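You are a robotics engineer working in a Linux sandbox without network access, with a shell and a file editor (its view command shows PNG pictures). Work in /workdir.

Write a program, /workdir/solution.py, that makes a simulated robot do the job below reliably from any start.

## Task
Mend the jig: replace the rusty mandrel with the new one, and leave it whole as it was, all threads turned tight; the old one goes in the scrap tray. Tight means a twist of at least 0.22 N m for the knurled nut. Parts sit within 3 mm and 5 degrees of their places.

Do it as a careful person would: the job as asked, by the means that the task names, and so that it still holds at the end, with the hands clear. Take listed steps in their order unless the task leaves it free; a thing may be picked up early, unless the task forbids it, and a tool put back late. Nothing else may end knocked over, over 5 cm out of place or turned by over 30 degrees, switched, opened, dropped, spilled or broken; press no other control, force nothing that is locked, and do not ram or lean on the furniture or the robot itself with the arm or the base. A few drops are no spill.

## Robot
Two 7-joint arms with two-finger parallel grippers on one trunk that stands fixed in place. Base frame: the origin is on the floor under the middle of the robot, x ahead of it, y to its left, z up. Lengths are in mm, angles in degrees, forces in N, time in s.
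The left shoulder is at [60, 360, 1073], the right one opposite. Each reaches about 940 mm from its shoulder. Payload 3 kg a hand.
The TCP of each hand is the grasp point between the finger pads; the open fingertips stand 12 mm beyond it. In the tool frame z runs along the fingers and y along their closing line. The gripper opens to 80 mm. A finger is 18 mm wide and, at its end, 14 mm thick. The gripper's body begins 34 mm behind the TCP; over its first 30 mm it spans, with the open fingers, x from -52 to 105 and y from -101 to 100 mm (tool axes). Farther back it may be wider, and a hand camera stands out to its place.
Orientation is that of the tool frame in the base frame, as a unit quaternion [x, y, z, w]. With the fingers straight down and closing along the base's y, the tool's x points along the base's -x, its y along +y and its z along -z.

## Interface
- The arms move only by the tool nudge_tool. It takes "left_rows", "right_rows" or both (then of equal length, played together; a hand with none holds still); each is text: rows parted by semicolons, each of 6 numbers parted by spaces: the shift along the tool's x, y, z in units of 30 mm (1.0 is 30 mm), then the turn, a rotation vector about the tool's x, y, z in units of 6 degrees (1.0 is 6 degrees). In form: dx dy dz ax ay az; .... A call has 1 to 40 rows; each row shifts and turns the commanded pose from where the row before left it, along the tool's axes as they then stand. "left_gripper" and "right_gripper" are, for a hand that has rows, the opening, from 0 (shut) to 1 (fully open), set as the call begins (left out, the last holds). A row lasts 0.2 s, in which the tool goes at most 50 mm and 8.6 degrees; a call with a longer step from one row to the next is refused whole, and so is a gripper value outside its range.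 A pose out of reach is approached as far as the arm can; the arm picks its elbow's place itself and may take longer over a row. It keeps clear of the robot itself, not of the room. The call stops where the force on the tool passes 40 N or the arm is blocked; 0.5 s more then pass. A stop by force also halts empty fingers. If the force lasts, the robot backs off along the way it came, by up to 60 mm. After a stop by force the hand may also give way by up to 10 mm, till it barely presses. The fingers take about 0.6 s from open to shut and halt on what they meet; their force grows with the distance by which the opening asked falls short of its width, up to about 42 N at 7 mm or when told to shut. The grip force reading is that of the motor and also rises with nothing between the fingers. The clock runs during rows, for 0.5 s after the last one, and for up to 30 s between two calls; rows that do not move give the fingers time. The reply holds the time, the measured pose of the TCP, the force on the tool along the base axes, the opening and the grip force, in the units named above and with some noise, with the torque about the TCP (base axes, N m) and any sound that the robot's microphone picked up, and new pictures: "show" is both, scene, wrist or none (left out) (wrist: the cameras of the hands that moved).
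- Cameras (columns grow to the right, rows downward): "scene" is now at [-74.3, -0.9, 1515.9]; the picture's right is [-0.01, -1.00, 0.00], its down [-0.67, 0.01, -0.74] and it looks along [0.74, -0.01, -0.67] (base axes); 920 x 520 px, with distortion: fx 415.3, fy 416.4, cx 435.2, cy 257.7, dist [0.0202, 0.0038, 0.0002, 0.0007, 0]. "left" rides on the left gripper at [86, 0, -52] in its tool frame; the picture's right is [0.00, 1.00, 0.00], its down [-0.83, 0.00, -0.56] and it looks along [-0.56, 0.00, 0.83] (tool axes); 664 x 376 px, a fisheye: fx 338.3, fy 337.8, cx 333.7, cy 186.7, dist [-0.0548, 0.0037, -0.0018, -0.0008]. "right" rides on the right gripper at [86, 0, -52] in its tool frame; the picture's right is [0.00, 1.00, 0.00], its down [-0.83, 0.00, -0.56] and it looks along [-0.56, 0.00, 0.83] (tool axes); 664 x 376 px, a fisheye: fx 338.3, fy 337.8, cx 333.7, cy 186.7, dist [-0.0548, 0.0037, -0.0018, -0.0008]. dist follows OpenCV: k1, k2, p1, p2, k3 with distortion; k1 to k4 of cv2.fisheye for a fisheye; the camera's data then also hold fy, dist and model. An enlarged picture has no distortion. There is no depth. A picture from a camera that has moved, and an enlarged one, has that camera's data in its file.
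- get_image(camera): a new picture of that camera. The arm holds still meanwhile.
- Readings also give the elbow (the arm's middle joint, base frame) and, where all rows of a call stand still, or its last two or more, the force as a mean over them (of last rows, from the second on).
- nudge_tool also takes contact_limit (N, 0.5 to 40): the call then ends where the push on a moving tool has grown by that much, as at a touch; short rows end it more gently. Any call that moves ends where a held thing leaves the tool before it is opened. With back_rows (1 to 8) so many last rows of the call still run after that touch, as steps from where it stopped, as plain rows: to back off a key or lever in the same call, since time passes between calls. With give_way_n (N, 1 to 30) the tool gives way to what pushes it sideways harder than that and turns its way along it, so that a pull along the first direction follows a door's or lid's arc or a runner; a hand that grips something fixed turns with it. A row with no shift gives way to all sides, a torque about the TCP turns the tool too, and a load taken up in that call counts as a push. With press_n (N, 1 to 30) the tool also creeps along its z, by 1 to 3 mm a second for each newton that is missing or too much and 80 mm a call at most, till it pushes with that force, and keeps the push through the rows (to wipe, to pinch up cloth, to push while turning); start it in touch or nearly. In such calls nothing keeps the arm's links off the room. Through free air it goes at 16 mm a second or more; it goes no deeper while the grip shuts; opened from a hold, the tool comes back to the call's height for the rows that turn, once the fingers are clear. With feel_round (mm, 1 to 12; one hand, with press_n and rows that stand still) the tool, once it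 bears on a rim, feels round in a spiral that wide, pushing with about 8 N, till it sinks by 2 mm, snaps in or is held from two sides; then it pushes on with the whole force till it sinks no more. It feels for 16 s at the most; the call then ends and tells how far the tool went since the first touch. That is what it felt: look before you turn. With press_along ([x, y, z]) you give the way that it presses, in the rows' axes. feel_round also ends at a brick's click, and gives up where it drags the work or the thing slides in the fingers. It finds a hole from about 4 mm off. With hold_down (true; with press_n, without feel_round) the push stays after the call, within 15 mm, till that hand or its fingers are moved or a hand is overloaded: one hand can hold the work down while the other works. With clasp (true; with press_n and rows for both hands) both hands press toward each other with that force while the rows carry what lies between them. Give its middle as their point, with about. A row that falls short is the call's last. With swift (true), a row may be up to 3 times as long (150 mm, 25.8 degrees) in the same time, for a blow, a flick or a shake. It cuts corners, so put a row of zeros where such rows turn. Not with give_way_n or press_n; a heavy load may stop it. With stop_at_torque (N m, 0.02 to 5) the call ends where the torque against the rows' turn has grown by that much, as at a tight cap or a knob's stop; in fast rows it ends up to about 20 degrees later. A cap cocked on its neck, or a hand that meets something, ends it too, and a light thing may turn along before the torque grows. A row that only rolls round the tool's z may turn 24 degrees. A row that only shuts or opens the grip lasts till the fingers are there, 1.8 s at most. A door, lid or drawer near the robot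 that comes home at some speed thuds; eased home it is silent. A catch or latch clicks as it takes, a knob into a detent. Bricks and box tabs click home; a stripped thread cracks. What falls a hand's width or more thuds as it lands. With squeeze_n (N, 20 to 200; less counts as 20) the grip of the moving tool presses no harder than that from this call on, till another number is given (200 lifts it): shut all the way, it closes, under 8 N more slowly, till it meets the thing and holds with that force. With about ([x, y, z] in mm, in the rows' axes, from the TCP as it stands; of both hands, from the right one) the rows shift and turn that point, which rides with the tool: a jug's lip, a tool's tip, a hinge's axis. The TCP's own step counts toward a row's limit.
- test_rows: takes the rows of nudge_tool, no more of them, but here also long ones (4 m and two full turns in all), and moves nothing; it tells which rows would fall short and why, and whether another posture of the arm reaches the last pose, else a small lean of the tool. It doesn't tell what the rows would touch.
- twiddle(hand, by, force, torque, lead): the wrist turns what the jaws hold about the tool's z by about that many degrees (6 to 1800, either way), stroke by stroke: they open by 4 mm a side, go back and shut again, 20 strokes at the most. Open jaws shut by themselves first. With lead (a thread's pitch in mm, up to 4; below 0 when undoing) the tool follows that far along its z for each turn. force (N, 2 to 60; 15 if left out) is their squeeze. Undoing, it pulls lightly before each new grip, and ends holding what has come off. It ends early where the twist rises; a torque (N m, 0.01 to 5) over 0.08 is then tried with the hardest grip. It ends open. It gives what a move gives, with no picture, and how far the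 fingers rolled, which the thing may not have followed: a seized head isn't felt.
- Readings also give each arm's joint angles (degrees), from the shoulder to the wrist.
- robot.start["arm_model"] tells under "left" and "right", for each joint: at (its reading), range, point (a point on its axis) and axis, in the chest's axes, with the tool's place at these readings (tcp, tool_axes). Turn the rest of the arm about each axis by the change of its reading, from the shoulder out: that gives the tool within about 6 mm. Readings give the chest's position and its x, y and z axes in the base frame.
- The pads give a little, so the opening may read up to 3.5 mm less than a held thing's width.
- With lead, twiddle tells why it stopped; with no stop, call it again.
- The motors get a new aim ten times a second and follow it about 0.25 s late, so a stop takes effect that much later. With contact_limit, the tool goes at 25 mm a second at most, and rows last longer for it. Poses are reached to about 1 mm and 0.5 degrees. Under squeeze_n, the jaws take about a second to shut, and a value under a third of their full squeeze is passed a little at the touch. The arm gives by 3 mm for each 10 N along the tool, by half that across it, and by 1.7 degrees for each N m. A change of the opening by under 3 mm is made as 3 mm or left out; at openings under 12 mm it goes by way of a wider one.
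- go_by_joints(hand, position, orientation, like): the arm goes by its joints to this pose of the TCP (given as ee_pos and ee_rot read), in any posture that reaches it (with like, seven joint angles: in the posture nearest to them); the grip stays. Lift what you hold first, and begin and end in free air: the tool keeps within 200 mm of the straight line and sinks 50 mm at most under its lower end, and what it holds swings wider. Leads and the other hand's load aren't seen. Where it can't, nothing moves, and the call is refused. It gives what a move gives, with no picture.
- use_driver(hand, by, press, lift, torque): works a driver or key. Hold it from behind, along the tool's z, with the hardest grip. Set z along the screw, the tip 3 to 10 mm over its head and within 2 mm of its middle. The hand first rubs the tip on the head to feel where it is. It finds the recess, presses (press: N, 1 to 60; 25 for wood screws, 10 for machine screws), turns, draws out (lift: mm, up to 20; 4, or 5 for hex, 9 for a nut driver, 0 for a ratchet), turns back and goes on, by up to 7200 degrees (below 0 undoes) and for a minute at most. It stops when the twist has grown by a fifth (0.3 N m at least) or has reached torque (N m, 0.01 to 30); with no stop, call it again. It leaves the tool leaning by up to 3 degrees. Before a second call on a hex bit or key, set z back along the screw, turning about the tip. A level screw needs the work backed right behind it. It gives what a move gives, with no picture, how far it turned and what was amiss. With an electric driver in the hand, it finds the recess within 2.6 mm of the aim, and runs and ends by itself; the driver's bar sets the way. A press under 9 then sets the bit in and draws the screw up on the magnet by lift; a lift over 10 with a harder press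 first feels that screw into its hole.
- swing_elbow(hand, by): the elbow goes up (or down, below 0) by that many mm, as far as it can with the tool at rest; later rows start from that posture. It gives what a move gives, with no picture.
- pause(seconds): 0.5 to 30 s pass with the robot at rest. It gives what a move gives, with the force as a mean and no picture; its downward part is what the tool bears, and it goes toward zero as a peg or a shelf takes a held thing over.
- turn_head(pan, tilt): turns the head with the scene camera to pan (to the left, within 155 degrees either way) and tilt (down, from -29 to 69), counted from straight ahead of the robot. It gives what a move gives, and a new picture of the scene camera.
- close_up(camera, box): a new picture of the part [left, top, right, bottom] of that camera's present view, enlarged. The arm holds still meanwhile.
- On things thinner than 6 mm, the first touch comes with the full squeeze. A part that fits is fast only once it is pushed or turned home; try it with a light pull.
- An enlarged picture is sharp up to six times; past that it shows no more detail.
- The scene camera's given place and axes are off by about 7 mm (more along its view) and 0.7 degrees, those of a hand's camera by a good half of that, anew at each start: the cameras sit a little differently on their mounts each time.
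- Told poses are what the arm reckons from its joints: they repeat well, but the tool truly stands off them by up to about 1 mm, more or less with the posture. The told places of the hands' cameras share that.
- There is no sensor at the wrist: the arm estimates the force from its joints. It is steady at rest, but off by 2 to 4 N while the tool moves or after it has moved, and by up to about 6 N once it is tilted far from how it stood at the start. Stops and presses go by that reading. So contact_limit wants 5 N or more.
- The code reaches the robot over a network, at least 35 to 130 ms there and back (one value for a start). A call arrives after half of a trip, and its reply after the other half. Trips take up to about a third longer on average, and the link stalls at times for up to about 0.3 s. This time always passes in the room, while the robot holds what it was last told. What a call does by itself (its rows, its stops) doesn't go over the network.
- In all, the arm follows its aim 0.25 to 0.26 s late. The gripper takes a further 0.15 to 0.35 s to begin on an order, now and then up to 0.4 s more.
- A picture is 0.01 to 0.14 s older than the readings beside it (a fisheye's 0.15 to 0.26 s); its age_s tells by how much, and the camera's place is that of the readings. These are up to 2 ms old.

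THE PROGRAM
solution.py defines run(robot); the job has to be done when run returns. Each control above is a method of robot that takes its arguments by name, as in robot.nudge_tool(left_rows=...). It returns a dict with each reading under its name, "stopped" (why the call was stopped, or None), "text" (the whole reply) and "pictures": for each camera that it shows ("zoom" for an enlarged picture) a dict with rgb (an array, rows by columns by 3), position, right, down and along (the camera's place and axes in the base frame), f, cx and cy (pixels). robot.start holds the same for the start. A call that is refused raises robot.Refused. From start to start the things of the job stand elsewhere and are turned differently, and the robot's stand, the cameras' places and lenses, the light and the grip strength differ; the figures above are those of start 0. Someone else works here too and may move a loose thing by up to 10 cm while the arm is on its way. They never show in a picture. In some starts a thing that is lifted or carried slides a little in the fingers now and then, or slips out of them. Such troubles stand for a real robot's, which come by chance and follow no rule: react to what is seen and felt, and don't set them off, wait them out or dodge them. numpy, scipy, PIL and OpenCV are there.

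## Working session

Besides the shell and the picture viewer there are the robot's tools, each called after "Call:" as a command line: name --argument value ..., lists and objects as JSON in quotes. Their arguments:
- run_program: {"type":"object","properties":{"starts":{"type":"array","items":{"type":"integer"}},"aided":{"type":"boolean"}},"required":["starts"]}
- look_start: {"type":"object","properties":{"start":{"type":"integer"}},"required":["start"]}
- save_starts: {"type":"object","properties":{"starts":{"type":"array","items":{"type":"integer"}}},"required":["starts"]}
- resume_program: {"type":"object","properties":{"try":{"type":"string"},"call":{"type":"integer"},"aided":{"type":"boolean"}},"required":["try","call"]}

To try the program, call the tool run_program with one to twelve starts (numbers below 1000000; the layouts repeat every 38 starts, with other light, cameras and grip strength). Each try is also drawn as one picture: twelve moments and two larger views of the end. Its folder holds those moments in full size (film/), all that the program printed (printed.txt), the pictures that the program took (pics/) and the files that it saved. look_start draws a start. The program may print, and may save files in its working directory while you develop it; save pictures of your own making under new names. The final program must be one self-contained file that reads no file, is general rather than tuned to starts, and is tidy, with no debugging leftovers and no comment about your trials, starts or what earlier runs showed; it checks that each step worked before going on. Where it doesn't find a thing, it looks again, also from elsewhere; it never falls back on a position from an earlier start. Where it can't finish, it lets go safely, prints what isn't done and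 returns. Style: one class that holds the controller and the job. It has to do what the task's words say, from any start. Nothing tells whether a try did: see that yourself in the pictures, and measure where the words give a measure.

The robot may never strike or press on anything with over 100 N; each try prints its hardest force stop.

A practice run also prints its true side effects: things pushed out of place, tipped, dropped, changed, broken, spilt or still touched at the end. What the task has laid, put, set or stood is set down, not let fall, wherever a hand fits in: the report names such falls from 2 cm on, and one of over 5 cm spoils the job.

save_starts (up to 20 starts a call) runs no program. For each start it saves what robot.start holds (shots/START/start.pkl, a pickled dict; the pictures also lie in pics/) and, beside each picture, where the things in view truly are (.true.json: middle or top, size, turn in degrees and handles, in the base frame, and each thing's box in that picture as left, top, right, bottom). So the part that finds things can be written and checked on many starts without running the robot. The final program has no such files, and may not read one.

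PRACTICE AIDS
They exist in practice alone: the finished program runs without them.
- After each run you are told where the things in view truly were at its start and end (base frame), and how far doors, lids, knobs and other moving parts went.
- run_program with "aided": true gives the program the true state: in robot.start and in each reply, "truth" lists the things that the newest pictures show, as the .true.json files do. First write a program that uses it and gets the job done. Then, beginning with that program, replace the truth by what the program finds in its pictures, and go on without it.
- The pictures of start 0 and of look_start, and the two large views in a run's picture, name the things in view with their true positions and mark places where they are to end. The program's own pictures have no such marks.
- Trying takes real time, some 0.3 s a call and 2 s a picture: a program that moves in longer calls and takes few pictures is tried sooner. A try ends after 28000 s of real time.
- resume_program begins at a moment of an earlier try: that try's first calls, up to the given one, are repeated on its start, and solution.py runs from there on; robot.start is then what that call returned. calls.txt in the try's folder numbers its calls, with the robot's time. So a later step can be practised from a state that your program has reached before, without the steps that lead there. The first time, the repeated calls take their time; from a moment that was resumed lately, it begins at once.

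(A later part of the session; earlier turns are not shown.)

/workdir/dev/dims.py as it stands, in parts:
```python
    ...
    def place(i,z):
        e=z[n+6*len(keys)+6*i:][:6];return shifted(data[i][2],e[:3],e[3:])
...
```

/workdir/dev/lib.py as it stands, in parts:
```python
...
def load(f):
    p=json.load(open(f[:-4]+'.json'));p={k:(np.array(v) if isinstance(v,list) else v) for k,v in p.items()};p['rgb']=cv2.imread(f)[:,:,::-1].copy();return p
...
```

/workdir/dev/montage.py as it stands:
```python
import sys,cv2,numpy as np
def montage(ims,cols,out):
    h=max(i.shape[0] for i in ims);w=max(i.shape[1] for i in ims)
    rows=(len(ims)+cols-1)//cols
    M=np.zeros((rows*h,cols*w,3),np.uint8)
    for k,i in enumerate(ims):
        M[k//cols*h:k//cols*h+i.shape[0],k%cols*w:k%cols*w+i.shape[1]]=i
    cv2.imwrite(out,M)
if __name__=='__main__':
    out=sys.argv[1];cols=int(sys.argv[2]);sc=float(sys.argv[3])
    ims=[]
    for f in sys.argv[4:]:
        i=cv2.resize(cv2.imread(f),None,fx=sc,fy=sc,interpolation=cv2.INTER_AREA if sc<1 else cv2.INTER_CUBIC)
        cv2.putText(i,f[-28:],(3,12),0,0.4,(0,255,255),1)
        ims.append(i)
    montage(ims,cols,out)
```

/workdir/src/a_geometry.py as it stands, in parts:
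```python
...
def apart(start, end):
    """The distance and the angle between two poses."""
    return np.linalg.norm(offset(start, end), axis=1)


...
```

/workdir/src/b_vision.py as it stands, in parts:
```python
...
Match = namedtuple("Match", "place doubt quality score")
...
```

View /workdir/runs/031_start22/film.png

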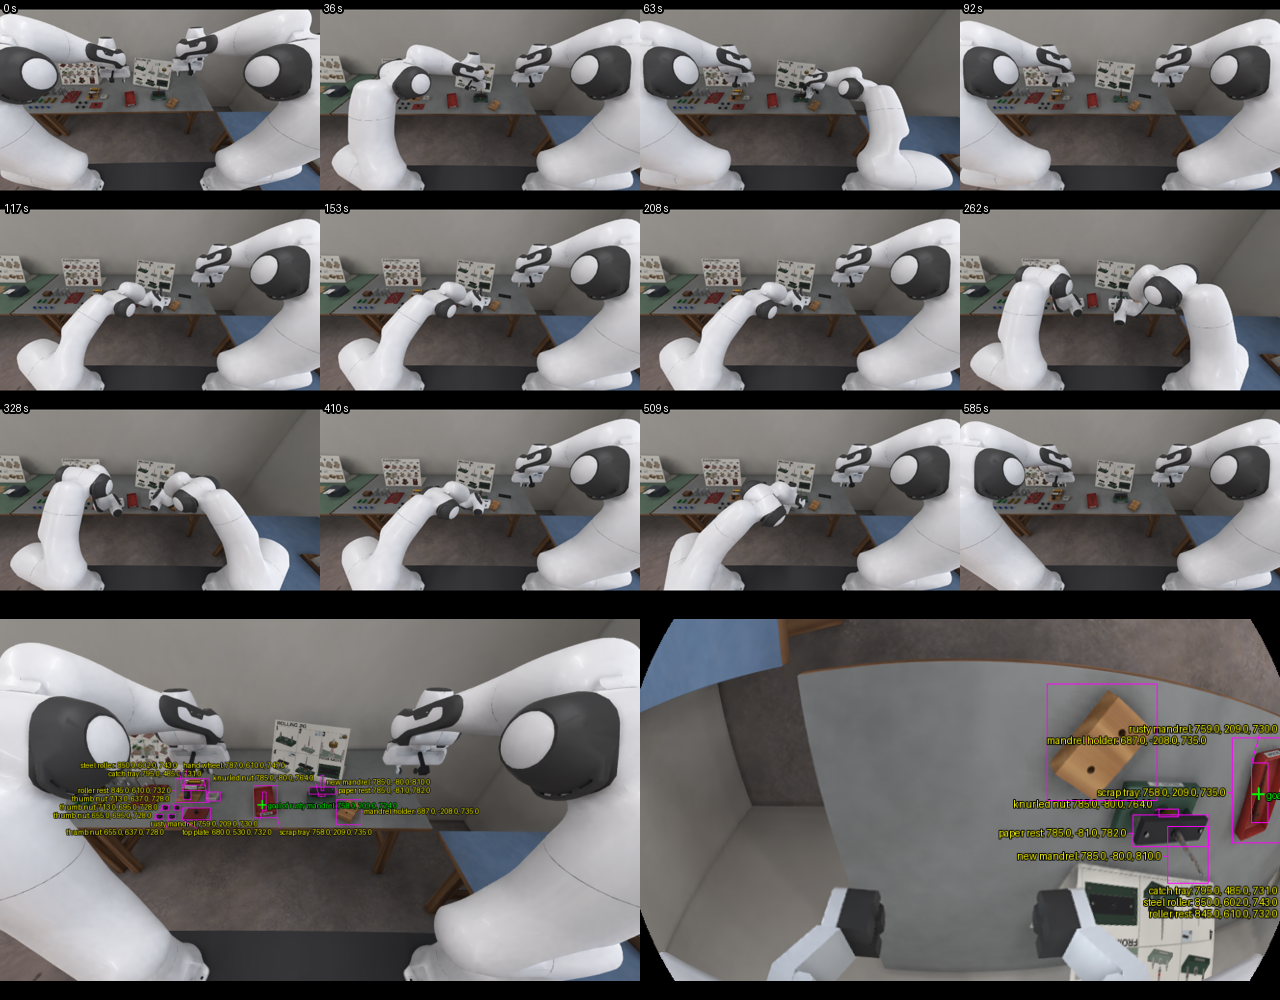

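```bash
cd /workdir; cp -r src dev/src_031; awk '$1>=13' runs/031_start9/log.txt | cut -c1-210 | head -32; for s in 0 2 3 16 22 23 24; do echo "--- $s"; grep -E "=====|resists|gauge|passed its limit|out of reach" runs/031_start$s/log.txt | sed -e 's/ q \[[^]]*\]//' -e 's/  */ /g' -e 's/ real.*//' -e 's/(left hand): the force.*//' -e 's/=====//' | cut -c1-130 | tr '\n' '|'; echo; done
```

```text
 13   21.2 locate whole OK [0.8] [786.3 -78.6 719.7] tilt 0.2 yaw 0.2 moved [9.6 0.4] sd [0.2 0.2 0.3 0.1 0.1 0.1] 
 13   21.2 calibrate scene 0.74 [0.2 0.7 4.9] [-0.2 -0.3  0.3]
 13   21.2 ===== find_lost real 47
 13   21.2 locate holder OK [0.98, 0.48, 0.44, 0.55, 0.46, 0.64] [ 825.9 -217.2  719.5] tilt 0.1 yaw 4.8 moved  sd [0.8 0.2 0.6 0.3 0.2 0.2] err [ 1.9  0.8 -0.5] true yaw -85.0 tilt 0
 13   21.2 locate tray OK [1.0, 0.6, 0.0, 0.0, 0.0, 0.0] [816.3 202.5 719.9] tilt 0.3 yaw 16.1 moved  sd [0.7 0.2 0.6 0.2 0.1 0.1] err [ 0.3  3.5 -0.1] true yaw -74.0 tilt 0
 13   21.2 locate new OK [0.69, 0.0] [ 795.3 -219.7  796.6] tilt 1.7 yaw 4.9 moved  sd [1.2 0.3 1.1 0.3 0.7 3. ] err [ 1.3  1.3 -1.4] true yaw -85.0 tilt 0
 13   21.2 ===== map_bench real 90
 13   21.2 ===== ['rest']('lay',) real 90
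 13   21.2 plan_pick rest (51, 'left', [0], 'z[  0 -37 -93] x[  0  93 -37]', array([ 17,  74,  16,  45,   6,  53, -72])) 1.3s
 15   21.2    nudge l 13  -> [785.8  13.  893.8] w 46.1 F [-0.5 -0.8 -0.3] q [  7  59  25  62   0  54 -71]
 17   41.2 locate jig OK [0.99] [785.6 -78.5 718.1] tilt 0.3 yaw 0.2 moved [1.7 0.3] sd [0.1 0.2 0.2 0.1 0.1 0.1] 
 17   41.2 locate rest OK [0.92] [785.7 -78.5 779.9] tilt 0.2 yaw 0.2 moved [0.4 0.2] sd [0.  0.3 0.2 0.1 0.2 0.1] err [ 0.7  1.5 -2.1] true yaw -90.0 tilt 0
 17   41.2 plan_pick rest (53, 'left', [0], 'z[  0 -37 -93] x[  0  93 -37]', array([ 21,  74,   9,  44,  14,  54, -75])) 0.2s
 18   41.2    nudge l 1 {'left_gripper': 0.75} -> [785.7  12.9 893.9] w 60.0 F [-0.5 -0.7 -0.3] q [  7  58  25  62   0  54 -70]
 20   43.3    nudge l 6  -> [785.6 -14.3 831.1] w 60.0 F [ 0.3 -2.5 -0.1] q [ 11  68  24  54  -1  52 -70]
 22   46.2 locate jig OK [0.97] [785.5 -78.3 718.3] tilt 0.3 yaw 0.2 moved [0.2 0.1] sd [0.1 0.2 0.1 0.1 0.1 0.1] 
 22   46.2 locate rest OK [0.9] [785.6 -78.4 779.9] tilt 0.1 yaw 0.2 moved [0.2 0. ] sd [0.  0.2 0.1 0.1 0.2 0.1] err [ 0.6  1.6 -2.1] true yaw -90.0 tilt 0
 23   46.2    nudge l 1  -> [785.5 -14.1 830.9] w 60.0 F [ 0.1 -2.4 -0.2] q [ 11  68  24  54  -1  52 -70]
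 24   47.8    nudge l 16 {'contact_limit': 8} -> [785.4 -31.4 789.2] w 60.0 F [-0.7 -1.8 -0.4] q [ 15  76  23  45  -2  53 -70]
 25   51.5    nudge l 1 {'left_gripper': 0.0} -> [784.8 -30.9 789.1] w 39.7 F [-3.7 -2.2 -0.6] q [ 15  76  23  45  -2  53 -70]
 25   52.7 plan_held rest (11, 14, array([710.1,  60. , 735.4]), 'z[ 37   0 -93] x[-93   0 -37]', array([ 51,  59, -25,  95,  33,  13,   9])) 0.1s
 27   52.7    nudge l 31  -> [710.3  60.2 785.9] w 39.7 F [-2.2 -0.8 -2.8] q [ 42  49 -17 100   7  13  26]
 29   61.1 locate rest OK [0.7, 0.8] [760.5  59.8 762.4] tilt 12.3 yaw 89.9 moved [13.9 12.2] sd [0.9 0.5 0.3 0.2 0.1 0.5] err [  0.5  -0.2 -14.6] true yaw 0.0 tilt 1
 29   61.1 plan_held rest None 0.0s
 29   61.1 plan_held rest None 0.0s
 29   61.1 TROUBLE there is no place to lay the paper rest
 29   61.1 ===== recover real 130
 30   66.0 ===== ['rest']('lay',) real 135
 30   66.0 plan_held rest None 0.0s
 30   66.0 plan_held rest None 0.0s
 30   66.0 TROUBLE there is no place to lay the paper rest
 30   66.0 ===== recover real 136
--- 0
 0 0.0  survey| 13 22.6  find_lost| 13 22.6  map_bench| 13 22.6  ['rest']('lay',)| 37 79.5  take_nut_off| 68 156.0 nudge l 32 -> [753.6 -18. 764.4] w 9.9 F [-0.3 -1.5 -4.1] stopped in row 23 | 73 166.1 gauge 5.8| 90 197.8 gauge 5.8| 98 219.0  ['old']('lay',)|125 266.3  fit_mandrel|151 307.1  put_nut_on|167 339.7  tighten_nut|185 383.0 nudge l 40 -> [753.1 -29.8 765.1] w 9.9 F [ 1.5 -3.5 -1.9] stopped in row 39 |190 396.0 gauge 0.3|220 446.5 resists True|220 446.5  ['old']('lay', 'tray_places')|248 490.7  put_rest_back|279 554.7  check|283 560.9  []('park', 'SIDES')|
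--- 2
 0 0.0  survey| 15 25.5  find_lost| 15 25.5  map_bench| 15 25.5  ['rest']('lay',)| 43 89.0  take_nut_off| 75 165.4 nudge l 32 -> [703.7 -22.3 762.4] w 0.0 F [ 2.9 0.9 -0.7] stopped in row 31 | 80 176.9 gauge 5.4| 93 197.1 nudge l 40 -> [703.3 -24.1 763.6] w 0.0 F [ 2.2 0.9 -2.4] stopped in row 7 | 98 203.2 gauge 5.7|105 222.8  ['old']('lay',)|128 265.5  fit_mandrel|154 306.2  put_nut_on|170 339.2  tighten_nut|193 401.2 gauge -0.0|225 450.8 resists True|225 450.8  ['old']('lay', 'tray_places')|253 495.3  put_rest_back|286 554.4  check|290 561.0  []('park', 'SIDES')|
--- 3
 0 0.0  survey| 13 21.8  find_lost| 13 21.8  map_bench| 13 21.8  ['rest']('lay',)| 41 87.1  take_nut_off| 77 175.6 gauge 5.4| 84 195.2  ['old']('lay',)|108 239.2  fit_mandrel|134 280.7  put_nut_on|150 314.6  tighten_nut|173 375.8 gauge -0.2|204 427.4 resists True|204 427.4  ['old']('lay', 'tray_places')|231 470.8  put_rest_back|259 536.6  check|264 544.0  []('park', 'SIDES')|
--- 16
 0 0.0  survey| 15 22.9  find_lost| 15 22.9  map_bench| 15 22.9  ['rest']('lay',)| 38 77.9  take_nut_off| 72 159.6 gauge 5.8| 79 179.3  ['old']('lay',)|106 225.4  fit_mandrel|133 268.6  put_nut_on|149 301.6  tighten_nut|172 363.1 gauge 0.1|204 415.1 resists True|204 415.1  put_rest_back|231 459.3  check|235 465.8  []('park', 'SIDES')|
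--- 22
 0 0.0  survey| 13 20.8  find_lost| 13 20.8  map_bench| 13 20.8  ['rest']('lay',)| 41 87.7  take_nut_off| 70 138.1 nudge l 40 -> [754.6 -67.6 762.7] w 10.0 F [-4.2 1.5 -1.1] stopped in row 14 | 75 145.4 gauge 2.0| 88 165.8 nudge l 40 -> [753.9 -70.5 764.8] w 0.0 F [-2.3 0.5 -1.1] stopped in row 38 | 93 178.6 gauge 3.4| 99 192.9 nudge l 40 -> [754.6 -65.8 765.3] w 0.0 F [-3.7 3.8 -0.8] stopped in row 14 |104 200.2 gauge 5.6|121 229.9 gauge 5.8|129 253.7  ['old']('lay',)|153 298.7  fit_mandrel|179 338.3  put_nut_on|196 376.1  tighten_nut|219 437.7 gauge -0.1|231 458.4 nudge l 1 {'left_gripper': 0.0} -> [779. -81.3 769.5] w 45.5 F [-2. 0.3 0.7] stopped in row 1 |249 485.0 resists True|249 485.0  ['old']('lay', 'tray_places')|276 524.8  put_rest_back|304 576.7  check|308 584.6  []('park', 'SIDES')|
--- 23
 0 0.0  survey| 15 24.6  find_lost| 15 24.6  map_bench| 15 24.6  ['rest']('lay',)| 38 78.8  take_nut_off| 73 163.2 gauge 5.8| 80 183.3  ['old']('lay',)|108 232.7  fit_mandrel|137 279.4  put_nut_on|153 312.4  tighten_nut|176 374.9 gauge 0.1|208 424.6 resists True|208 424.6  put_rest_back|236 469.1  check|240 475.0  []('park', 'SIDES')|
--- 24
 0 0.0  survey| 15 24.7  find_lost| 15 24.7  map_bench| 15 24.7  ['rest']('lay',)| 39 79.8  take_nut_off| 74 163.3 gauge 5.8| 81 182.9  ['old']('lay',)|108 228.1  fit_mandrel|134 267.6  put_nut_on|150 300.4  tighten_nut|173 364.0 gauge 0.1|204 413.6 resists True|204 413.6  ['old']('lay', 'tray_places')|227 449.5  put_rest_back|254 492.7  check|258 498.6  []('park', 'SIDES')|
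```

```bash
cd /workdir; awk '$1>=219 && $1<=249' runs/031_start22/log.txt | sed -e 's/  */ /g' | cut -c1-200; python dev/montage.py tmp_a.png 3 0.6 runs/031_start9/v029.jpg runs/031_start0/v030.jpg runs/031_start2/v036.jpg; ls runs/031_start0/v0*.jpg runs/031_start2/v0*.jpg | tr '\n' ' '
```

```text
219 437.7 locate jig OK [0.79] [784.8 -78.3 720.1] tilt 0.2 yaw -0.2 moved [0.3 0.1] sd [0.1 0.1 0.1 0.1 0.1 0.1] 
219 437.7 locate nut OK [0.99] [784.4 -78.3 764. ] tilt 0.3 yaw -8.0 moved [5.8 0. ] sd [0.1 0.1 0.2 0.3 0.4 0.4] err [-0.6 1.7 0. ] true yaw -156.0 tilt 0
219 437.7 gauge -0.1
220 437.7 nudge l 1 {'left_gripper': 0.54} -> [737.8 -72.6 789.5] w 43.2 F [-1.7 0.8 0.6] q [ 40 60 -6 78 -130 33 -29]
221 439.4 nudge l 16 {'contact_limit': 8} -> [779.2 -79.1 769.3] w 43.2 F [-2.9 -0.3 0.1] q [ 36 70 -5 62 -126 29 -36]
222 443.2 nudge l 4 -> [779.8 -79.9 769.8] w 43.2 F [-1.4 0.8 -0.3] q [ 37 73 -1 59 -106 43 -50]
223 444.6 nudge l 1 {'left_gripper': 0.0} -> [779.3 -81.2 769.9] w 35.5 F [-2.1 -2.5 0.5] q [ 37 73 -1 59 -106 43 -50]
224 446.3 nudge l 8 -> [778.9 -79.8 769.9] w 34.5 F [ 0.3 -3.9 0.2] q [ 37 70 -6 62 -125 29 -36]
225 448.5 nudge l 1 {'left_gripper': 0.54} -> [778.9 -77.9 769.2] w 42.5 F [-1.5 0.6 -0.6] q [ 37 70 -6 62 -127 28 -34]
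226 450.0 nudge l 4 -> [778.8 -78.9 769.4] w 42.5 F [-1.7 -0.5 -0.3] q [ 38 73 -2 59 -105 42 -49]
227 451.4 nudge l 1 {'left_gripper': 0.0} -> [778.8 -81.5 769.5] w 35.5 F [ 2.8 -4.5 -1.1] q [ 38 73 -2 59 -105 43 -49]
228 452.9 nudge l 8 -> [778.4 -79.6 769.8] w 34.5 F [-1.8 -4.8 0.9] q [ 37 70 -7 62 -124 28 -35]
229 455.1 nudge l 1 {'left_gripper': 0.54} -> [778.4 -79.6 769.8] w 42.5 F [-2.8 0.4 1.3] q [ 37 70 -7 62 -124 28 -35]
230 457.0 nudge l 4 -> [779. -78.7 769.4] w 42.5 F [-1.2 -1.1 0.4] q [ 38 73 -3 59 -104 42 -49]
231 458.4 nudge l 1 {'left_gripper': 0.0} -> [779. -81.3 769.5] w 45.5 F [-2. 0.3 0.7] q [ 38 73 -3 58 -104 43 -49] stopped in row 1 (left hand): the force on the tool passed its limit at 40 N (the re
232 459.4 nudge l 8 -> [778.7 -79.7 769.1] w 34.5 F [ 0.3 -7.4 0.8] q [ 38 71 -8 61 -125 28 -34]
233 461.6 nudge l 1 {'left_gripper': 0.54} -> [778.7 -79.6 769.1] w 42.5 F [-2.2 0. 0.5] q [ 38 71 -8 61 -125 28 -34]
234 463.0 nudge l 1 -> [778.7 -79.7 769.2] w 42.5 F [-2.4 0.2 0.5] q [ 38 71 -8 61 -125 28 -34]
235 463.8 nudge l 4 -> [737.5 -70.8 783.8] w 42.5 F [ 0.7 -0.8 0.5] q [ 42 61 -10 77 -131 32 -25]
236 465.2 nudge l 1 {'left_gripper': 0.0} -> [737.4 -70.7 783.4] w 0.0 F [-0.5 -0.5 0.1] q [ 42 61 -10 77 -131 32 -25]
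237 466.9 nudge l 2 -> [748.3 -67.6 764. ] w 0.0 F [-2.6 -0.5 -0.2] q [ 41 65 -10 73 -131 31 -26]
239 469.0 nudge l 9 -> [754.8 -68.7 764.1] w 0.0 F [-19.2 9. 5.3] q [ 40 66 -9 71 -130 30 -26]
240 471.4 nudge l 3 -> [754.9 -68.7 764.1] w 0.0 F [-24.3 11.1 6.6] q [ 40 66 -9 70 -130 30 -26]
241 472.6 nudge l 4 -> [754.9 -68.7 764.1] w 0.0 F [-23. 7.1 6. ] q [ 40 66 -9 71 -131 30 -26]
242 474.0 nudge l 4 -> [755. -68.5 764. ] w 0.0 F [-25.3 2.7 5.6] q [ 40 66 -9 70 -131 30 -26]
243 475.4 nudge l 4 -> [755.1 -68.3 764. ] w 0.0 F [-23.5 -1.2 4.9] q [ 40 66 -10 70 -132 30 -26]
244 476.8 nudge l 4 -> [755.3 -67.9 764.3] w 0.0 F [-26.4 -3.3 5.3] q [ 40 66 -10 70 -132 30 -25]
245 478.2 nudge l 4 -> [755.6 -67.1 764.1] w 0.0 F [-24.4 -8.7 3.7] q [ 40 66 -10 70 -132 30 -25]
246 479.6 nudge l 4 -> [755.8 -66.8 764. ] w 0.0 F [-25.3 -11.5 3.8] q [ 40 66 -10 70 -133 29 -25]
247 481.0 nudge l 4 -> [755.9 -66.2 763.9] w 0.0 F [-26.2 -15.1 3.4] q [ 40 66 -10 70 -133 29 -24]
248 482.4 nudge l 5 -> [748.7 -63.8 766.9] w 0.0 F [1. 1.1 0.3] q [ 40 64 -10 74 -135 30 -22]
249 484.0 nudge l 2 -> [738.2 -70.1 783.9] w 0.0 F [-1. 0.5 -1.1] q [ 42 61 -10 77 -130 31 -26]
249 485.0 resists True
249 485.0 ===== ['old']('lay', 'tray_places') real 617
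249 485.0 plan_pick old (67, 'left', [0], 'z[ 4 12 -99] x[-29 -95 -12]', array([ 59, 58, -32, 93, 32, 41, 88])) 0.5s
runs/031_start0/v006.jpg runs/031_start0/v011.jpg runs/031_start0/v013.jpg runs/031_start0/v013b.jpg runs/031_start0/v017.jpg runs/031_start0/v022.jpg runs/031_start0/v030.jpg runs/031_start0/v037.jpg runs/031_start0/v045.jpg runs/031_start0/v050.jpg runs/031_start0/v073.jpg runs/031_start0/v090.jpg runs/031_start2/v008.jpg runs/031_start2/v013.jpg runs/031_start2/v015.jpg runs/031_start2/v015b.jpg runs/031_start2/v022.jpg runs/031_start2/v024.jpg runs/031_start2/v029.jpg runs/031_start2/v036.jpg runs/031_start2/v043.jpg runs/031_start2/v052.jpg runs/031_start2/v057.jpg runs/031_start2/v080.jpg runs/031_start2/v098.jpg 
```

View /workdir/runs/031_start9/v029.jpg

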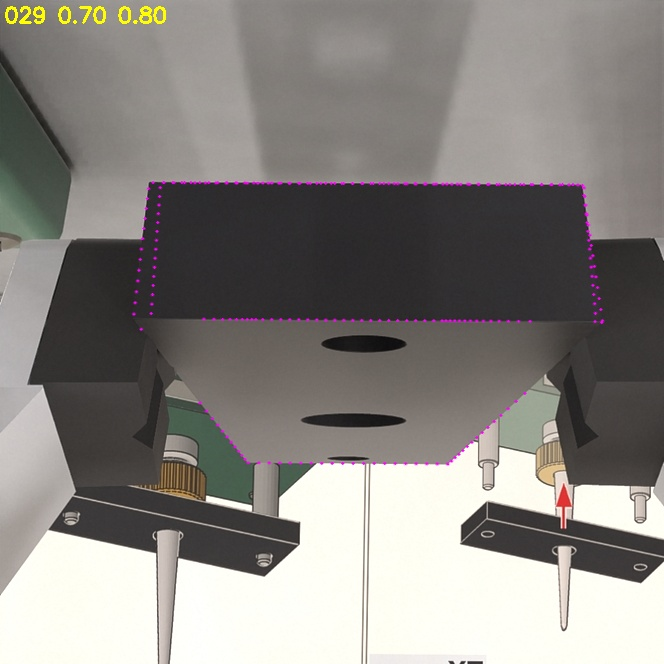

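```bash
cd /workdir; cat > dev/d6.py <<'EOF'
exec(open('/workdir/dev/off.py').read())
import glob,os
for f in sorted(glob.glob('runs/0[23][16]_*/v*.pkl')):
    run=f.split('/')[1];n=f.split('/v')[-1][:-4]
    png,fo,c,items,*info=pickle.load(open(f,'rb'))
    if not info or len(items)<2 or len(items)>3 or not info[0]['holds']: continue
    a,b=items[-2:]
    if len(a[0])!=len(b[0]) or a[0][0][2]!=b[0][0][2]: continue
    hue=tuple(a[0][0][2])[:3];name={(-.4,)*3:'rest',(0,0,0):'new',(.4,.4,-.8):'nut'}.get(hue,'old')
    t=info[0]['truth'].get(name)
    if not t or (name=='old' and run<'031'): continue
    ms=[Match(*i[4]) for i in (a,b)]
    print(run[1:3],run[9:],n,name,*['| %.2f %3.0f e%.1f t%.1f'%(m.quality,m.score,np.linalg.norm(m.place[:3,3]-t['centre']),np.degrees(np.arccos(min(1,m.place[2,2])))) for m in ms],'| true',t['tilt'],'diff %.1f'%apart(ms[0].place,ms[1].place)[0])
EOF
python dev/d6.py > /tmp/o.txt; wc -l /tmp/o.txt; awk '$NF>0.7' /tmp/o.txt; echo; grep rest /tmp/o.txt | awk '$NF<=0.7' | cut -d'|' -f1,2 | tr '\n' ';'
```

```text
89 /tmp/o.txt
26 0 120 new | 0.94 351 e2.4 t1.3 | 0.96 475 e5.0 t1.1 | true 0 diff 4.4
26 0 124 new | 0.85 303 e3.6 t1.3 | 0.97 326 e2.6 t2.8 | true 2 diff 1.8
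26 2 130 new | 0.90 609 e1.2 t0.4 | 0.91 626 e2.5 t1.0 | true 0 diff 1.6
26 2 134 new | 0.90 529 e1.9 t0.4 | 0.90 513 e1.0 t1.0 | true 1 diff 1.5
26 2 150 nut | 0.98 221 e1.0 t1.0 | 0.98 217 e1.9 t7.1 | true 5 diff 1.4
26 3 173 new | 0.90 479 e3.4 t2.1 | 0.90 482 e2.8 t1.6 | true 1 diff 1.1
26 3 177 new | 0.97 549 e3.3 t0.7 | 0.91 438 e7.0 t3.3 | true 1 diff 8.6
26 3 185 new | 0.88 498 e4.8 t1.2 | 0.88 461 e2.3 t3.8 | true 4 diff 3.8
26 4 167 new | 1.00 443 e0.4 t0.6 | 0.99 442 e2.7 t1.4 | true 1 diff 2.4
26 4 171 new | 0.99 381 e1.5 t0.4 | 0.98 384 e3.8 t1.1 | true 1 diff 2.3
26 4 183 nut | 0.80 234 e2.8 t1.8 | 1.00 346 e3.0 t7.2 | true 3 diff 3.0
26 4 187 nut | 0.97 255 e2.8 t0.3 | 0.73 130 e2.5 t12.0 | true 11 diff 1.5
31 0 030 rest | 0.53 196 e5.2 t3.9 | 0.55 255 e12.9 t8.0 | true 1 diff 8.1
31 0 118 old | 0.95 477 e2.5 t93.3 | 0.96 520 e3.8 t94.2 | true 93 diff 1.9
31 0 141 new | 0.99 409 e0.2 t0.6 | 0.91 462 e3.0 t2.7 | true 0 diff 3.1
31 0 145 new | 0.91 351 e2.6 t2.1 | 1.00 364 e3.5 t4.2 | true 3 diff 2.2
31 16 123 new | 0.89 533 e2.0 t1.1 | 0.90 551 e3.2 t1.8 | true 1 diff 1.8
31 16 127 new | 0.94 531 e1.6 t1.0 | 0.89 476 e1.7 t2.1 | true 1 diff 2.6
31 2 144 new | 0.90 564 e3.4 t1.6 | 0.90 570 e3.3 t1.7 | true 2 diff 4.0
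31 2 148 new | 0.94 550 e1.7 t1.9 | 0.88 471 e6.1 t2.8 | true 2 diff 6.0
31 2 160 nut | 0.85 313 e1.9 t3.9 | 0.76 285 e2.2 t3.3 | true 1 diff 0.8
31 2 164 nut | 0.97 237 e1.5 t2.2 | 0.77 169 e2.0 t0.4 | true 3 diff 1.5
31 2 275 rest | 0.68 227 e1.5 t1.0 | 0.66 210 e1.3 t1.1 | true 0 diff 1.4
31 2 280 rest | 0.54 132 e5.4 t1.2 | 0.76 301 e1.9 t4.2 | true 4 diff 5.8
31 22 146 old | 0.89 520 e2.0 t93.0 | 0.89 538 e2.8 t92.7 | true 94 diff 0.8
31 22 169 new | 0.95 583 e1.7 t1.0 | 0.98 621 e3.0 t2.1 | true 1 diff 1.6
31 22 173 new | 0.93 511 e1.6 t0.8 | 0.93 511 e1.0 t1.2 | true 1 diff 0.8
31 23 127 new | 0.88 426 e1.8 t2.3 | 0.88 447 e4.4 t2.7 | true 2 diff 3.3
31 23 131 new | 0.88 469 e4.0 t0.4 | 0.92 405 e5.6 t3.7 | true 2 diff 3.0
31 3 124 new | 0.94 476 e1.3 t3.0 | 0.94 499 e4.8 t5.3 | true 1 diff 3.8
31 3 128 new | 0.96 498 e5.2 t0.9 | 0.67 415 e30.6 t9.1 | true 5 diff 26.6
31 3 253 rest | 0.76 263 e1.6 t0.4 | 0.66 206 e3.3 t2.9 | true 0 diff 2.9
31 9 029 rest | 0.70 398 e1.5 t0.3 | 0.80 467 e14.6 t12.3 | true 1 diff 14.2

26 0 029 rest | 0.87 609 e1.4 t0.2 ;26 16 031 rest | 0.68 415 e0.6 t0.3 ;26 2 036 rest | 0.76 501 e0.8 t0.3 ;26 22 034 rest | 0.75 472 e1.4 t0.5 ;26 3 034 rest | 0.73 455 e1.6 t0.3 ;26 4 046 rest | 0.88 590 e1.6 t0.2 ;31 0 264 rest | 0.90 327 e1.2 t0.5 ;31 0 268 rest | 0.79 289 e1.0 t0.2 ;31 0 273 rest | 0.81 303 e2.0 t2.1 ;31 16 031 rest | 0.69 425 e1.4 t0.1 ;31 16 221 rest | 0.91 357 e1.1 t0.4 ;31 16 225 rest | 0.76 275 e1.2 t0.4 ;31 2 036 rest | 0.78 526 e1.0 t0.4 ;31 2 271 rest | 0.78 282 e0.7 t0.6 ;31 22 034 rest | 0.79 511 e1.4 t0.7 ;31 22 294 rest | 0.83 310 e1.2 t0.2 ;31 22 298 rest | 0.75 264 e0.9 t0.3 ;31 23 031 rest | 0.83 563 e1.4 t0.4 ;31 23 226 rest | 0.91 340 e2.1 t0.1 ;31 23 230 rest | 0.81 323 e1.6 t0.7 ;31 24 032 rest | 0.79 543 e0.8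 t0.3 ;31 24 244 rest | 0.88 293 e0.8 t4.8 ;31 24 248 rest | 0.86 332 e0.5 t0.7 ;31 3 034 rest | 0.78 505 e2.0 t0.5 ;31 3 249 rest | 0.87 324 e2.1 t0.4 ;
```

```bash
cd /workdir && ls && wc -l src/*.py && cat dev/build.sh && cat src/a_geometry.py
```

```text
dev
pics
runs
shots
solution.py
src
start0
tmp_a.png
  314 src/a_geometry.py
  252 src/b_vision.py
   92 src/c_arm.py
  901 src/d_job.py
 1559 total
#!/bin/bash
# build.sh            : final file;  build.sh dev [run call] : with logging
cd /workdir; cat src/a_geometry.py src/b_vision.py src/c_arm.py src/d_job.py > solution.py
if [ "$1" = dev ]; then cat dev/patch.py >> solution.py; [ -n "$2" ] && echo "RESUME = ('$2', $3)" >> solution.py; fi
python -c "import ast;ast.parse(open('/workdir/solution.py').read())" && wc -l solution.py
"""Mends the rolling jig: the rusty mandrel goes in the scrap tray, the new one in its place.

Things are found by fitting their outlines to the pictures. Grips, free places on the bench and
ways are chosen with models of the arms and hands. Lengths are in mm and angles in degrees; a
pose is a 4 x 4 matrix in the base frame.
"""
import functools
import itertools
from collections import Counter, namedtuple

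import cv2
import numpy as np
from scipy.ndimage import maximum_filter1d
from scipy.spatial import ConvexHull
from scipy.spatial.transform import Rotation

# ---------------------------------------------------------------------------------- geometry

X, Y, Z = np.eye(3)


def unit(vector):
    return np.asarray(vector, float) / np.linalg.norm(vector)


def turn(vector):
    """The rotation matrix of a rotation vector."""
    return cv2.Rodrigues(np.radians(np.asarray(vector, float)))[0]


def turn_vector(rotation):
    return Rotation.from_matrix(rotation).as_rotvec(degrees=True)


def pose(position=(0, 0, 0), rotation=np.eye(3)):
    result = np.eye(4)
    result[:3, :3], result[:3, 3] = rotation, position
    return result


def turned(vector):
    return pose(rotation=turn(vector))


def apply(place, points):
    return np.asarray(points, float) @ place[:3, :3].T + place[:3, 3]


def shifted(place, shift, by=(0, 0, 0)):
    """The pose, shifted and turned about its own origin, both along the base axes."""
    return pose(place[:3, 3] + shift, turn(by) @ place[:3, :3])


def offset(start, end):
    """The shift and the turn that lead from one pose to another."""
    return end[:3, 3] - start[:3, 3], turn_vector(end[:3, :3] @ start[:3, :3].T)


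def apart(start, end):
    """The distance and the angle between two poses."""
    return np.linalg.norm(offset(start, end), axis=1)


def nearest(places, place):
    return min(places, key=lambda other: apart(place, other)[1])


def heading(azimuth):
    return turn(azimuth * Z) @ X


def level(place):
    """The pose without its tilt."""
    return pose(place[:3, 3], turn(np.degrees(np.arctan2(place[1, 0], place[0, 0])) * Z))


def pointing(azimuth, dip):
    """Tool axes with the fingers dipped along a heading and the camera on top or ahead."""
    return turn(azimuth * Z) @ turn(dip * Y) @ np.column_stack([Z, -Y, X])


def line(start, end, mm, degrees=8.0):
    """Poses that lead evenly from one pose to another, without the first."""
    shift, by = offset(start, end)
    count = int(np.ceil(max(np.linalg.norm(shift) / mm, np.linalg.norm(by) / degrees, 1)))
    return [shifted(start, shift * k / count, by * k / count) for k in range(1, count + 1)]


def through(corners, mm, degrees=8.0):
    return [place for a, b in zip(corners, corners[1:]) for place in line(a, b, mm, degrees)]


def rows_of(way):
    """The text of the rows that lead from the first pose through the others."""
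    steps = [np.linalg.inv(a) @ b for a, b in zip(way, way[1:])]
    rows = [np.r_[step[:3, 3] / 30, turn_vector(step[:3, :3]) / 6] for step in steps]
    return ";".join(" ".join(f"{value:.5f}" for value in row) for row in rows)


def doubt_of(mm, height, tilt, yaw):
    """The covariance of a shift and a turn."""
    return np.diag(np.square([mm, mm, height, tilt, tilt, yaw]))


def moves_about(pivot, axes, place):
    """Columns that tell how unit shifts along axes, and turns about them at a pivot, move a pose."""
    swing = np.radians(np.cross(axes.T, place[:3, 3] - pivot).T)
    return np.block([[axes, swing], [0 * axes, axes]])


# ------------------------------------------------------------------------------------ shapes

# A shape is a list of convex pieces. A hue weighs a picture's channels so that the piece stands
# out; steel has none, and any edge counts for it.
Piece = namedtuple("Piece", "points planes hue")
GREEN, RED, RUST = (-1.6, 1.6, 0, 0), (1, -1, 0, 0), (-0.7, 0.7, -0.7, -1.1)
WOOD, BRASS, STEEL = (1.2, 0, -1.2, 0), (0.4, 0.4, -0.8, 0), (0, 0, 0, 0)
BLACK, WHITE = (-0.4, -0.4, -0.4, 0), (0.4, 0.4, 0.4, 0)


def piece(hue, points):
    points = np.unique(np.round(points, 4), axis=0)
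    return Piece(points, np.unique(ConvexHull(points).equations.round(5), axis=0), hue)


def box(hue, x, y, z):
    return piece(hue, list(itertools.product(x, y, z)))


def lathe(hue, *profile, y=0.0):
    """A round piece about z, from pairs of height and radius."""
    ring = np.array([heading(azimuth) for azimuth in range(0, 360, 12)])
    return piece(hue, np.vstack([ring * radius + (0, y, z) for z, radius in profile]))


def slab(hue, length, width, corner, *profile):
    """A block with round corners, from pairs of height and how far its side stands back there."""
    points = []
    for quarter, signs in enumerate([(1, 1, 0), (-1, 1, 0), (-1, -1, 0), (1, -1, 0)]):
        centre = np.multiply(signs, (length / 2 - corner, width / 2 - corner, 0))
        points += [centre + (corner - back) * heading(90 * quarter + azimuth) + z * Z
                   for azimuth in (0, 30, 60, 90) for z, back in profile]
    return piece(hue, points)


def placed(shape, place):
    """The pieces of a shape, moved to a pose."""
    back = np.linalg.inv(place)
    return [Piece(apply(place, part.points), part.planes @ back, part.hue) for part in shape]


def skin(shape):
    """Points all over a shape's surface, at most 6 mm apart."""
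    points = []
    for part in shape:
        limits = zip(part.points.min(axis=0), part.points.max(axis=0))
        ticks = [np.linspace(a, b, 2 * int(np.ceil((b - a) / 12)) + 1) for a, b in limits]
        grid = np.stack(np.meshgrid(*ticks), -1).reshape(-1, 3)
        depth = (grid @ part.planes[:, :3].T + part.planes[:, 3]).max(axis=1)
        points += [grid[(depth < 0.5) & (depth > -4)], part.points[::3]]
    return np.vstack(points)


def lowest(shape, places):
    """The height of a shape's lowest point at one pose or at many."""
    points = np.vstack([part.points for part in shape])
    return (places[..., 2, :3] @ points.T).min(axis=-1) + places[..., 2, 3]


def gap(shape, place, points):
    """How far the points stay from a shape at a pose, counted up to 30."""
    local, least = apply(np.linalg.inv(place), points), 30.0

    def within(corners):
        inside = (local > corners.min(axis=0) - least) & (local < corners.max(axis=0) + least)
        return local[inside.all(axis=1)]

    local = within(np.vstack([part.points for part in shape]))
    for part in shape:
        depths = within(part.points) @ part.planes[:, :3].T + part.planes[:, 3]
        least = depths.max(axis=1).min(initial=least)
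    return least


def mandrel(hue):
    taper = zip(np.linspace(-43.7, 63.2, 7), np.linspace(6.8, 1.8, 7))
    return [lathe(hue, *taper, (66, 1.1)), lathe(hue, (-48, 9), (-43.7, 9)),
            lathe(hue, (-66, 5), (-48, 5))]


PALM = piece(WHITE, [(side * x, y, z) for side in (1, -1) for y in (-102, 102)
                     for x, z in ((22, -34), (32, -55), (32, -103))])


def fingers(width, sides):
    """The slanted parts of the fingers, between the pads and the gripper's body."""
    return [piece(WHITE, [(x, side * (width / 2 + y), z) for x in sides
                          for y, z in ((7, -6), (17, -6), (14, -34), (31, -34))])
            for side in (1, -1)]


@functools.cache
def hand_shape(width):
    """The pads, then the fingers, the gripper's body, the wrist and the camera on its stalk."""
    cube = [box(BLACK, *[(-13.7, 13.7)] * 3)]
    return [*[box(BLACK, (-9, 9), side * (width / 2 + np.array([0, 14])), (-7, 12))
              for side in (1, -1)],
            *fingers(width, (-10, 10)), PALM, box(BLACK, (-52, -30), (-18, 18), (-68, -34)),
            lathe(WHITE, (-230, 50), (-103, 50)),
            piece(BLACK, [(x, y, z + dz) for x, z in ((25, -97), (78, -62))
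                          for y in (-10, 10) for dz in (-12, 12)]),
            *placed(cube, pose((86, 0, -52), turn(-34 * Y)))]


def swept_hand(width):
    """The room that a hand needs to come or leave along its fingers."""
    return [part for back in (0, 0.5, 1)
            for part in placed(hand_shape(width), pose(-back * STANDOFF * Z))]


def pad_marks(width):
    """The dark pads and their white shells, in the tool frame."""
    return [box(hue, x, side * (width / 2 + np.array(y)), (-6.3, 9.6)) for side in (1, -1)
            for hue, x, y in [(BLACK, (-7, 9.3), (-0.2, 9.5)), (WHITE, (8.3, 9.3), (9.5, 14.5))]]


def finger_cover(width, thickness):
    """What the fingers hide, with the pads counted up to that thickness."""
    return [box(BLACK, (-12, 11), side * (width / 2 + np.array([-1.5, thickness])), (-6, 11))
            for side in (1, -1)] + fingers(width, (-12, 11)) + [PALM]


# The jig, the holder and the tray have their origins on the bench, the parts in their middles.
# The jig's x points away from the robot and its y along the row of posts.
SHAPES = {
    "jig": [slab(GREEN, 84.3, 150, 3.7, (0, 3.6), (1, 1), (3.6, 0), (16.4, 0), (19, 1), (20, 3.6)),
            lathe(STEEL, (20, 14), (29.5, 14)), lathe(STEEL, (29.5, 9.9), (42.2, 9.9)),
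            *[lathe(STEEL, (20, 6.5), (56, 6.5), y=y) for y in (-54, 54)],
            *[lathe(STEEL, (56, 3.45), (71, 3.45), (72, 2.45), y=y) for y in (-54, 54)]],
    "holder": [box(WOOD, (-60, 60), (-35, 35), (0, 30))],
    "tray": [slab(RED, 190.3, 100.3, 8.2, (0, 2), (28, 0))],
    "rest": [box(BLACK, (-20, 20), (-64, 64), (-6, 6))],
    "nut": [lathe(BRASS, (-8, 17.7), (8, 17.7))],
    "old": mandrel(RUST),
    "new": mandrel(STEEL),
}
SEATS = {"rest": 62, "nut": 44, "old": 90, "new": 90}    # the heights of the parts' middles
STACK = {name: pose(SEATS[name] * Z) for name in ("rest", "nut", "old")}
SHAPES["whole"] = sum((placed(SHAPES[name], STACK[name]) for name in STACK), SHAPES["jig"])
SKINS = {name: skin(shape) for name, shape in SHAPES.items()}
SKINS["tray"] = SKINS["tray"][(np.abs(SKINS["tray"]) > (88, 44, 99)).any(axis=1)
                              | (SKINS["tray"][:, 2] < 1)]
NAMES = {"whole": "jig", "jig": "jig", "holder": "mandrel holder", "tray": "scrap tray",
         "rest": "paper rest", "nut": "knurled nut", "old": "rusty mandrel", "new": "new mandrel"}
BENCH_HEIGHT = 720
STANDOFF = 45
WORKING_ROOM = [box(STEEL, (-130, 50), (-70, 70), (0, 300))]
HOLDER_SEATS = [pose((x, 0, 78)) for x in (-30, 30)]
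TRAY_FLOOR = 4
THREAD_LENGTH = 6

LYING = pose(6 * Z, turn(93.85 * Y))
STANCES = {"jig": [pose()], "holder": [pose()], "tray": [pose()], "rest": [pose(6 * Z)],
           "nut": [pose(8 * Z), pose(17.7 * Z, turn(90 * Y))],
           "old": [LYING, pose(66 * Z)], "new": [LYING, pose(66 * Z)]}


def yaws_of(name, stance):
    """The turns in which to search for a thing in a stance."""
    if name not in ("nut", "old", "new"):
        return range(-90, 90, 5)
    return range(0, 360, 5) if abs(stance[2, 2]) < 0.5 else [0]


def grip_at(point, azimuth, dip):
    """The tool's pose with the middle of the pads at a point."""
    return pose(point, pointing(azimuth, dip)) @ pose(-3 * Z)


# widths: what the fingers read on the part. laid: its pose as it is set on the bench.
# grips: poses of the tool in its frame, the best first.
Part = namedtuple("Part", "opening widths laid grips")
MANDREL = Part(30, (2.5, 15), LYING,
               [grip_at((0, 0, 8), 0, 5), grip_at((0, 0, 8), 0, 16), grip_at((0, 0, -18), 0, 6),
                grip_at((0, 0, -18), 0, -4) @ turned(180 * Z)])
PARTS = {
    "rest": Part(60, (35, 43), pose(6 * Z),
                 [grip_at((0, 47, 6.7), 90, 112), grip_at((0, 0, 5), 90, 90),
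                  grip_at((0, 45, 5), 90, 90)]),
    "nut": Part(43, (30, 38), pose(15 * Z, turn(25 * Y)),
                [grip_at((-2, 0, 3), 0, 20), grip_at((-1, 0, 7), 0, 46)]),
    "old": MANDREL,
    "new": MANDREL,
}


def alike(name, place):
    """The poses in which a thing looks the same. A round part that lies has its x downward."""
    if name not in ("nut", "old", "new"):
        turns = (0 * Z, 180 * Z, 180 * Y, 180 * X)[:4 if name == "rest" else 2]
        return [place @ turned(by) for by in turns]
    axis = place[:3, 2]
    across = unit(np.cross(axis, X if abs(axis[2]) > 0.8 else -Z))
    frame = pose(place[:3, 3], np.column_stack([np.cross(across, axis), across, axis]))
    return [frame @ turned(roll * Z) for roll in range(0, 360, 5)]


def over_ground(name, places, grip):
    """The tool's poses for a grip, raised where the fingertips would come lower than the part."""
    tools = places @ grip
    depths = lowest(SHAPES[name], places) - lowest(hand_shape(PARTS[name].opening)[:2], tools)
    lifts = np.maximum(0, depths + 1.2)
    tools[..., 2, 3] += lifts
    return tools, lifts
```

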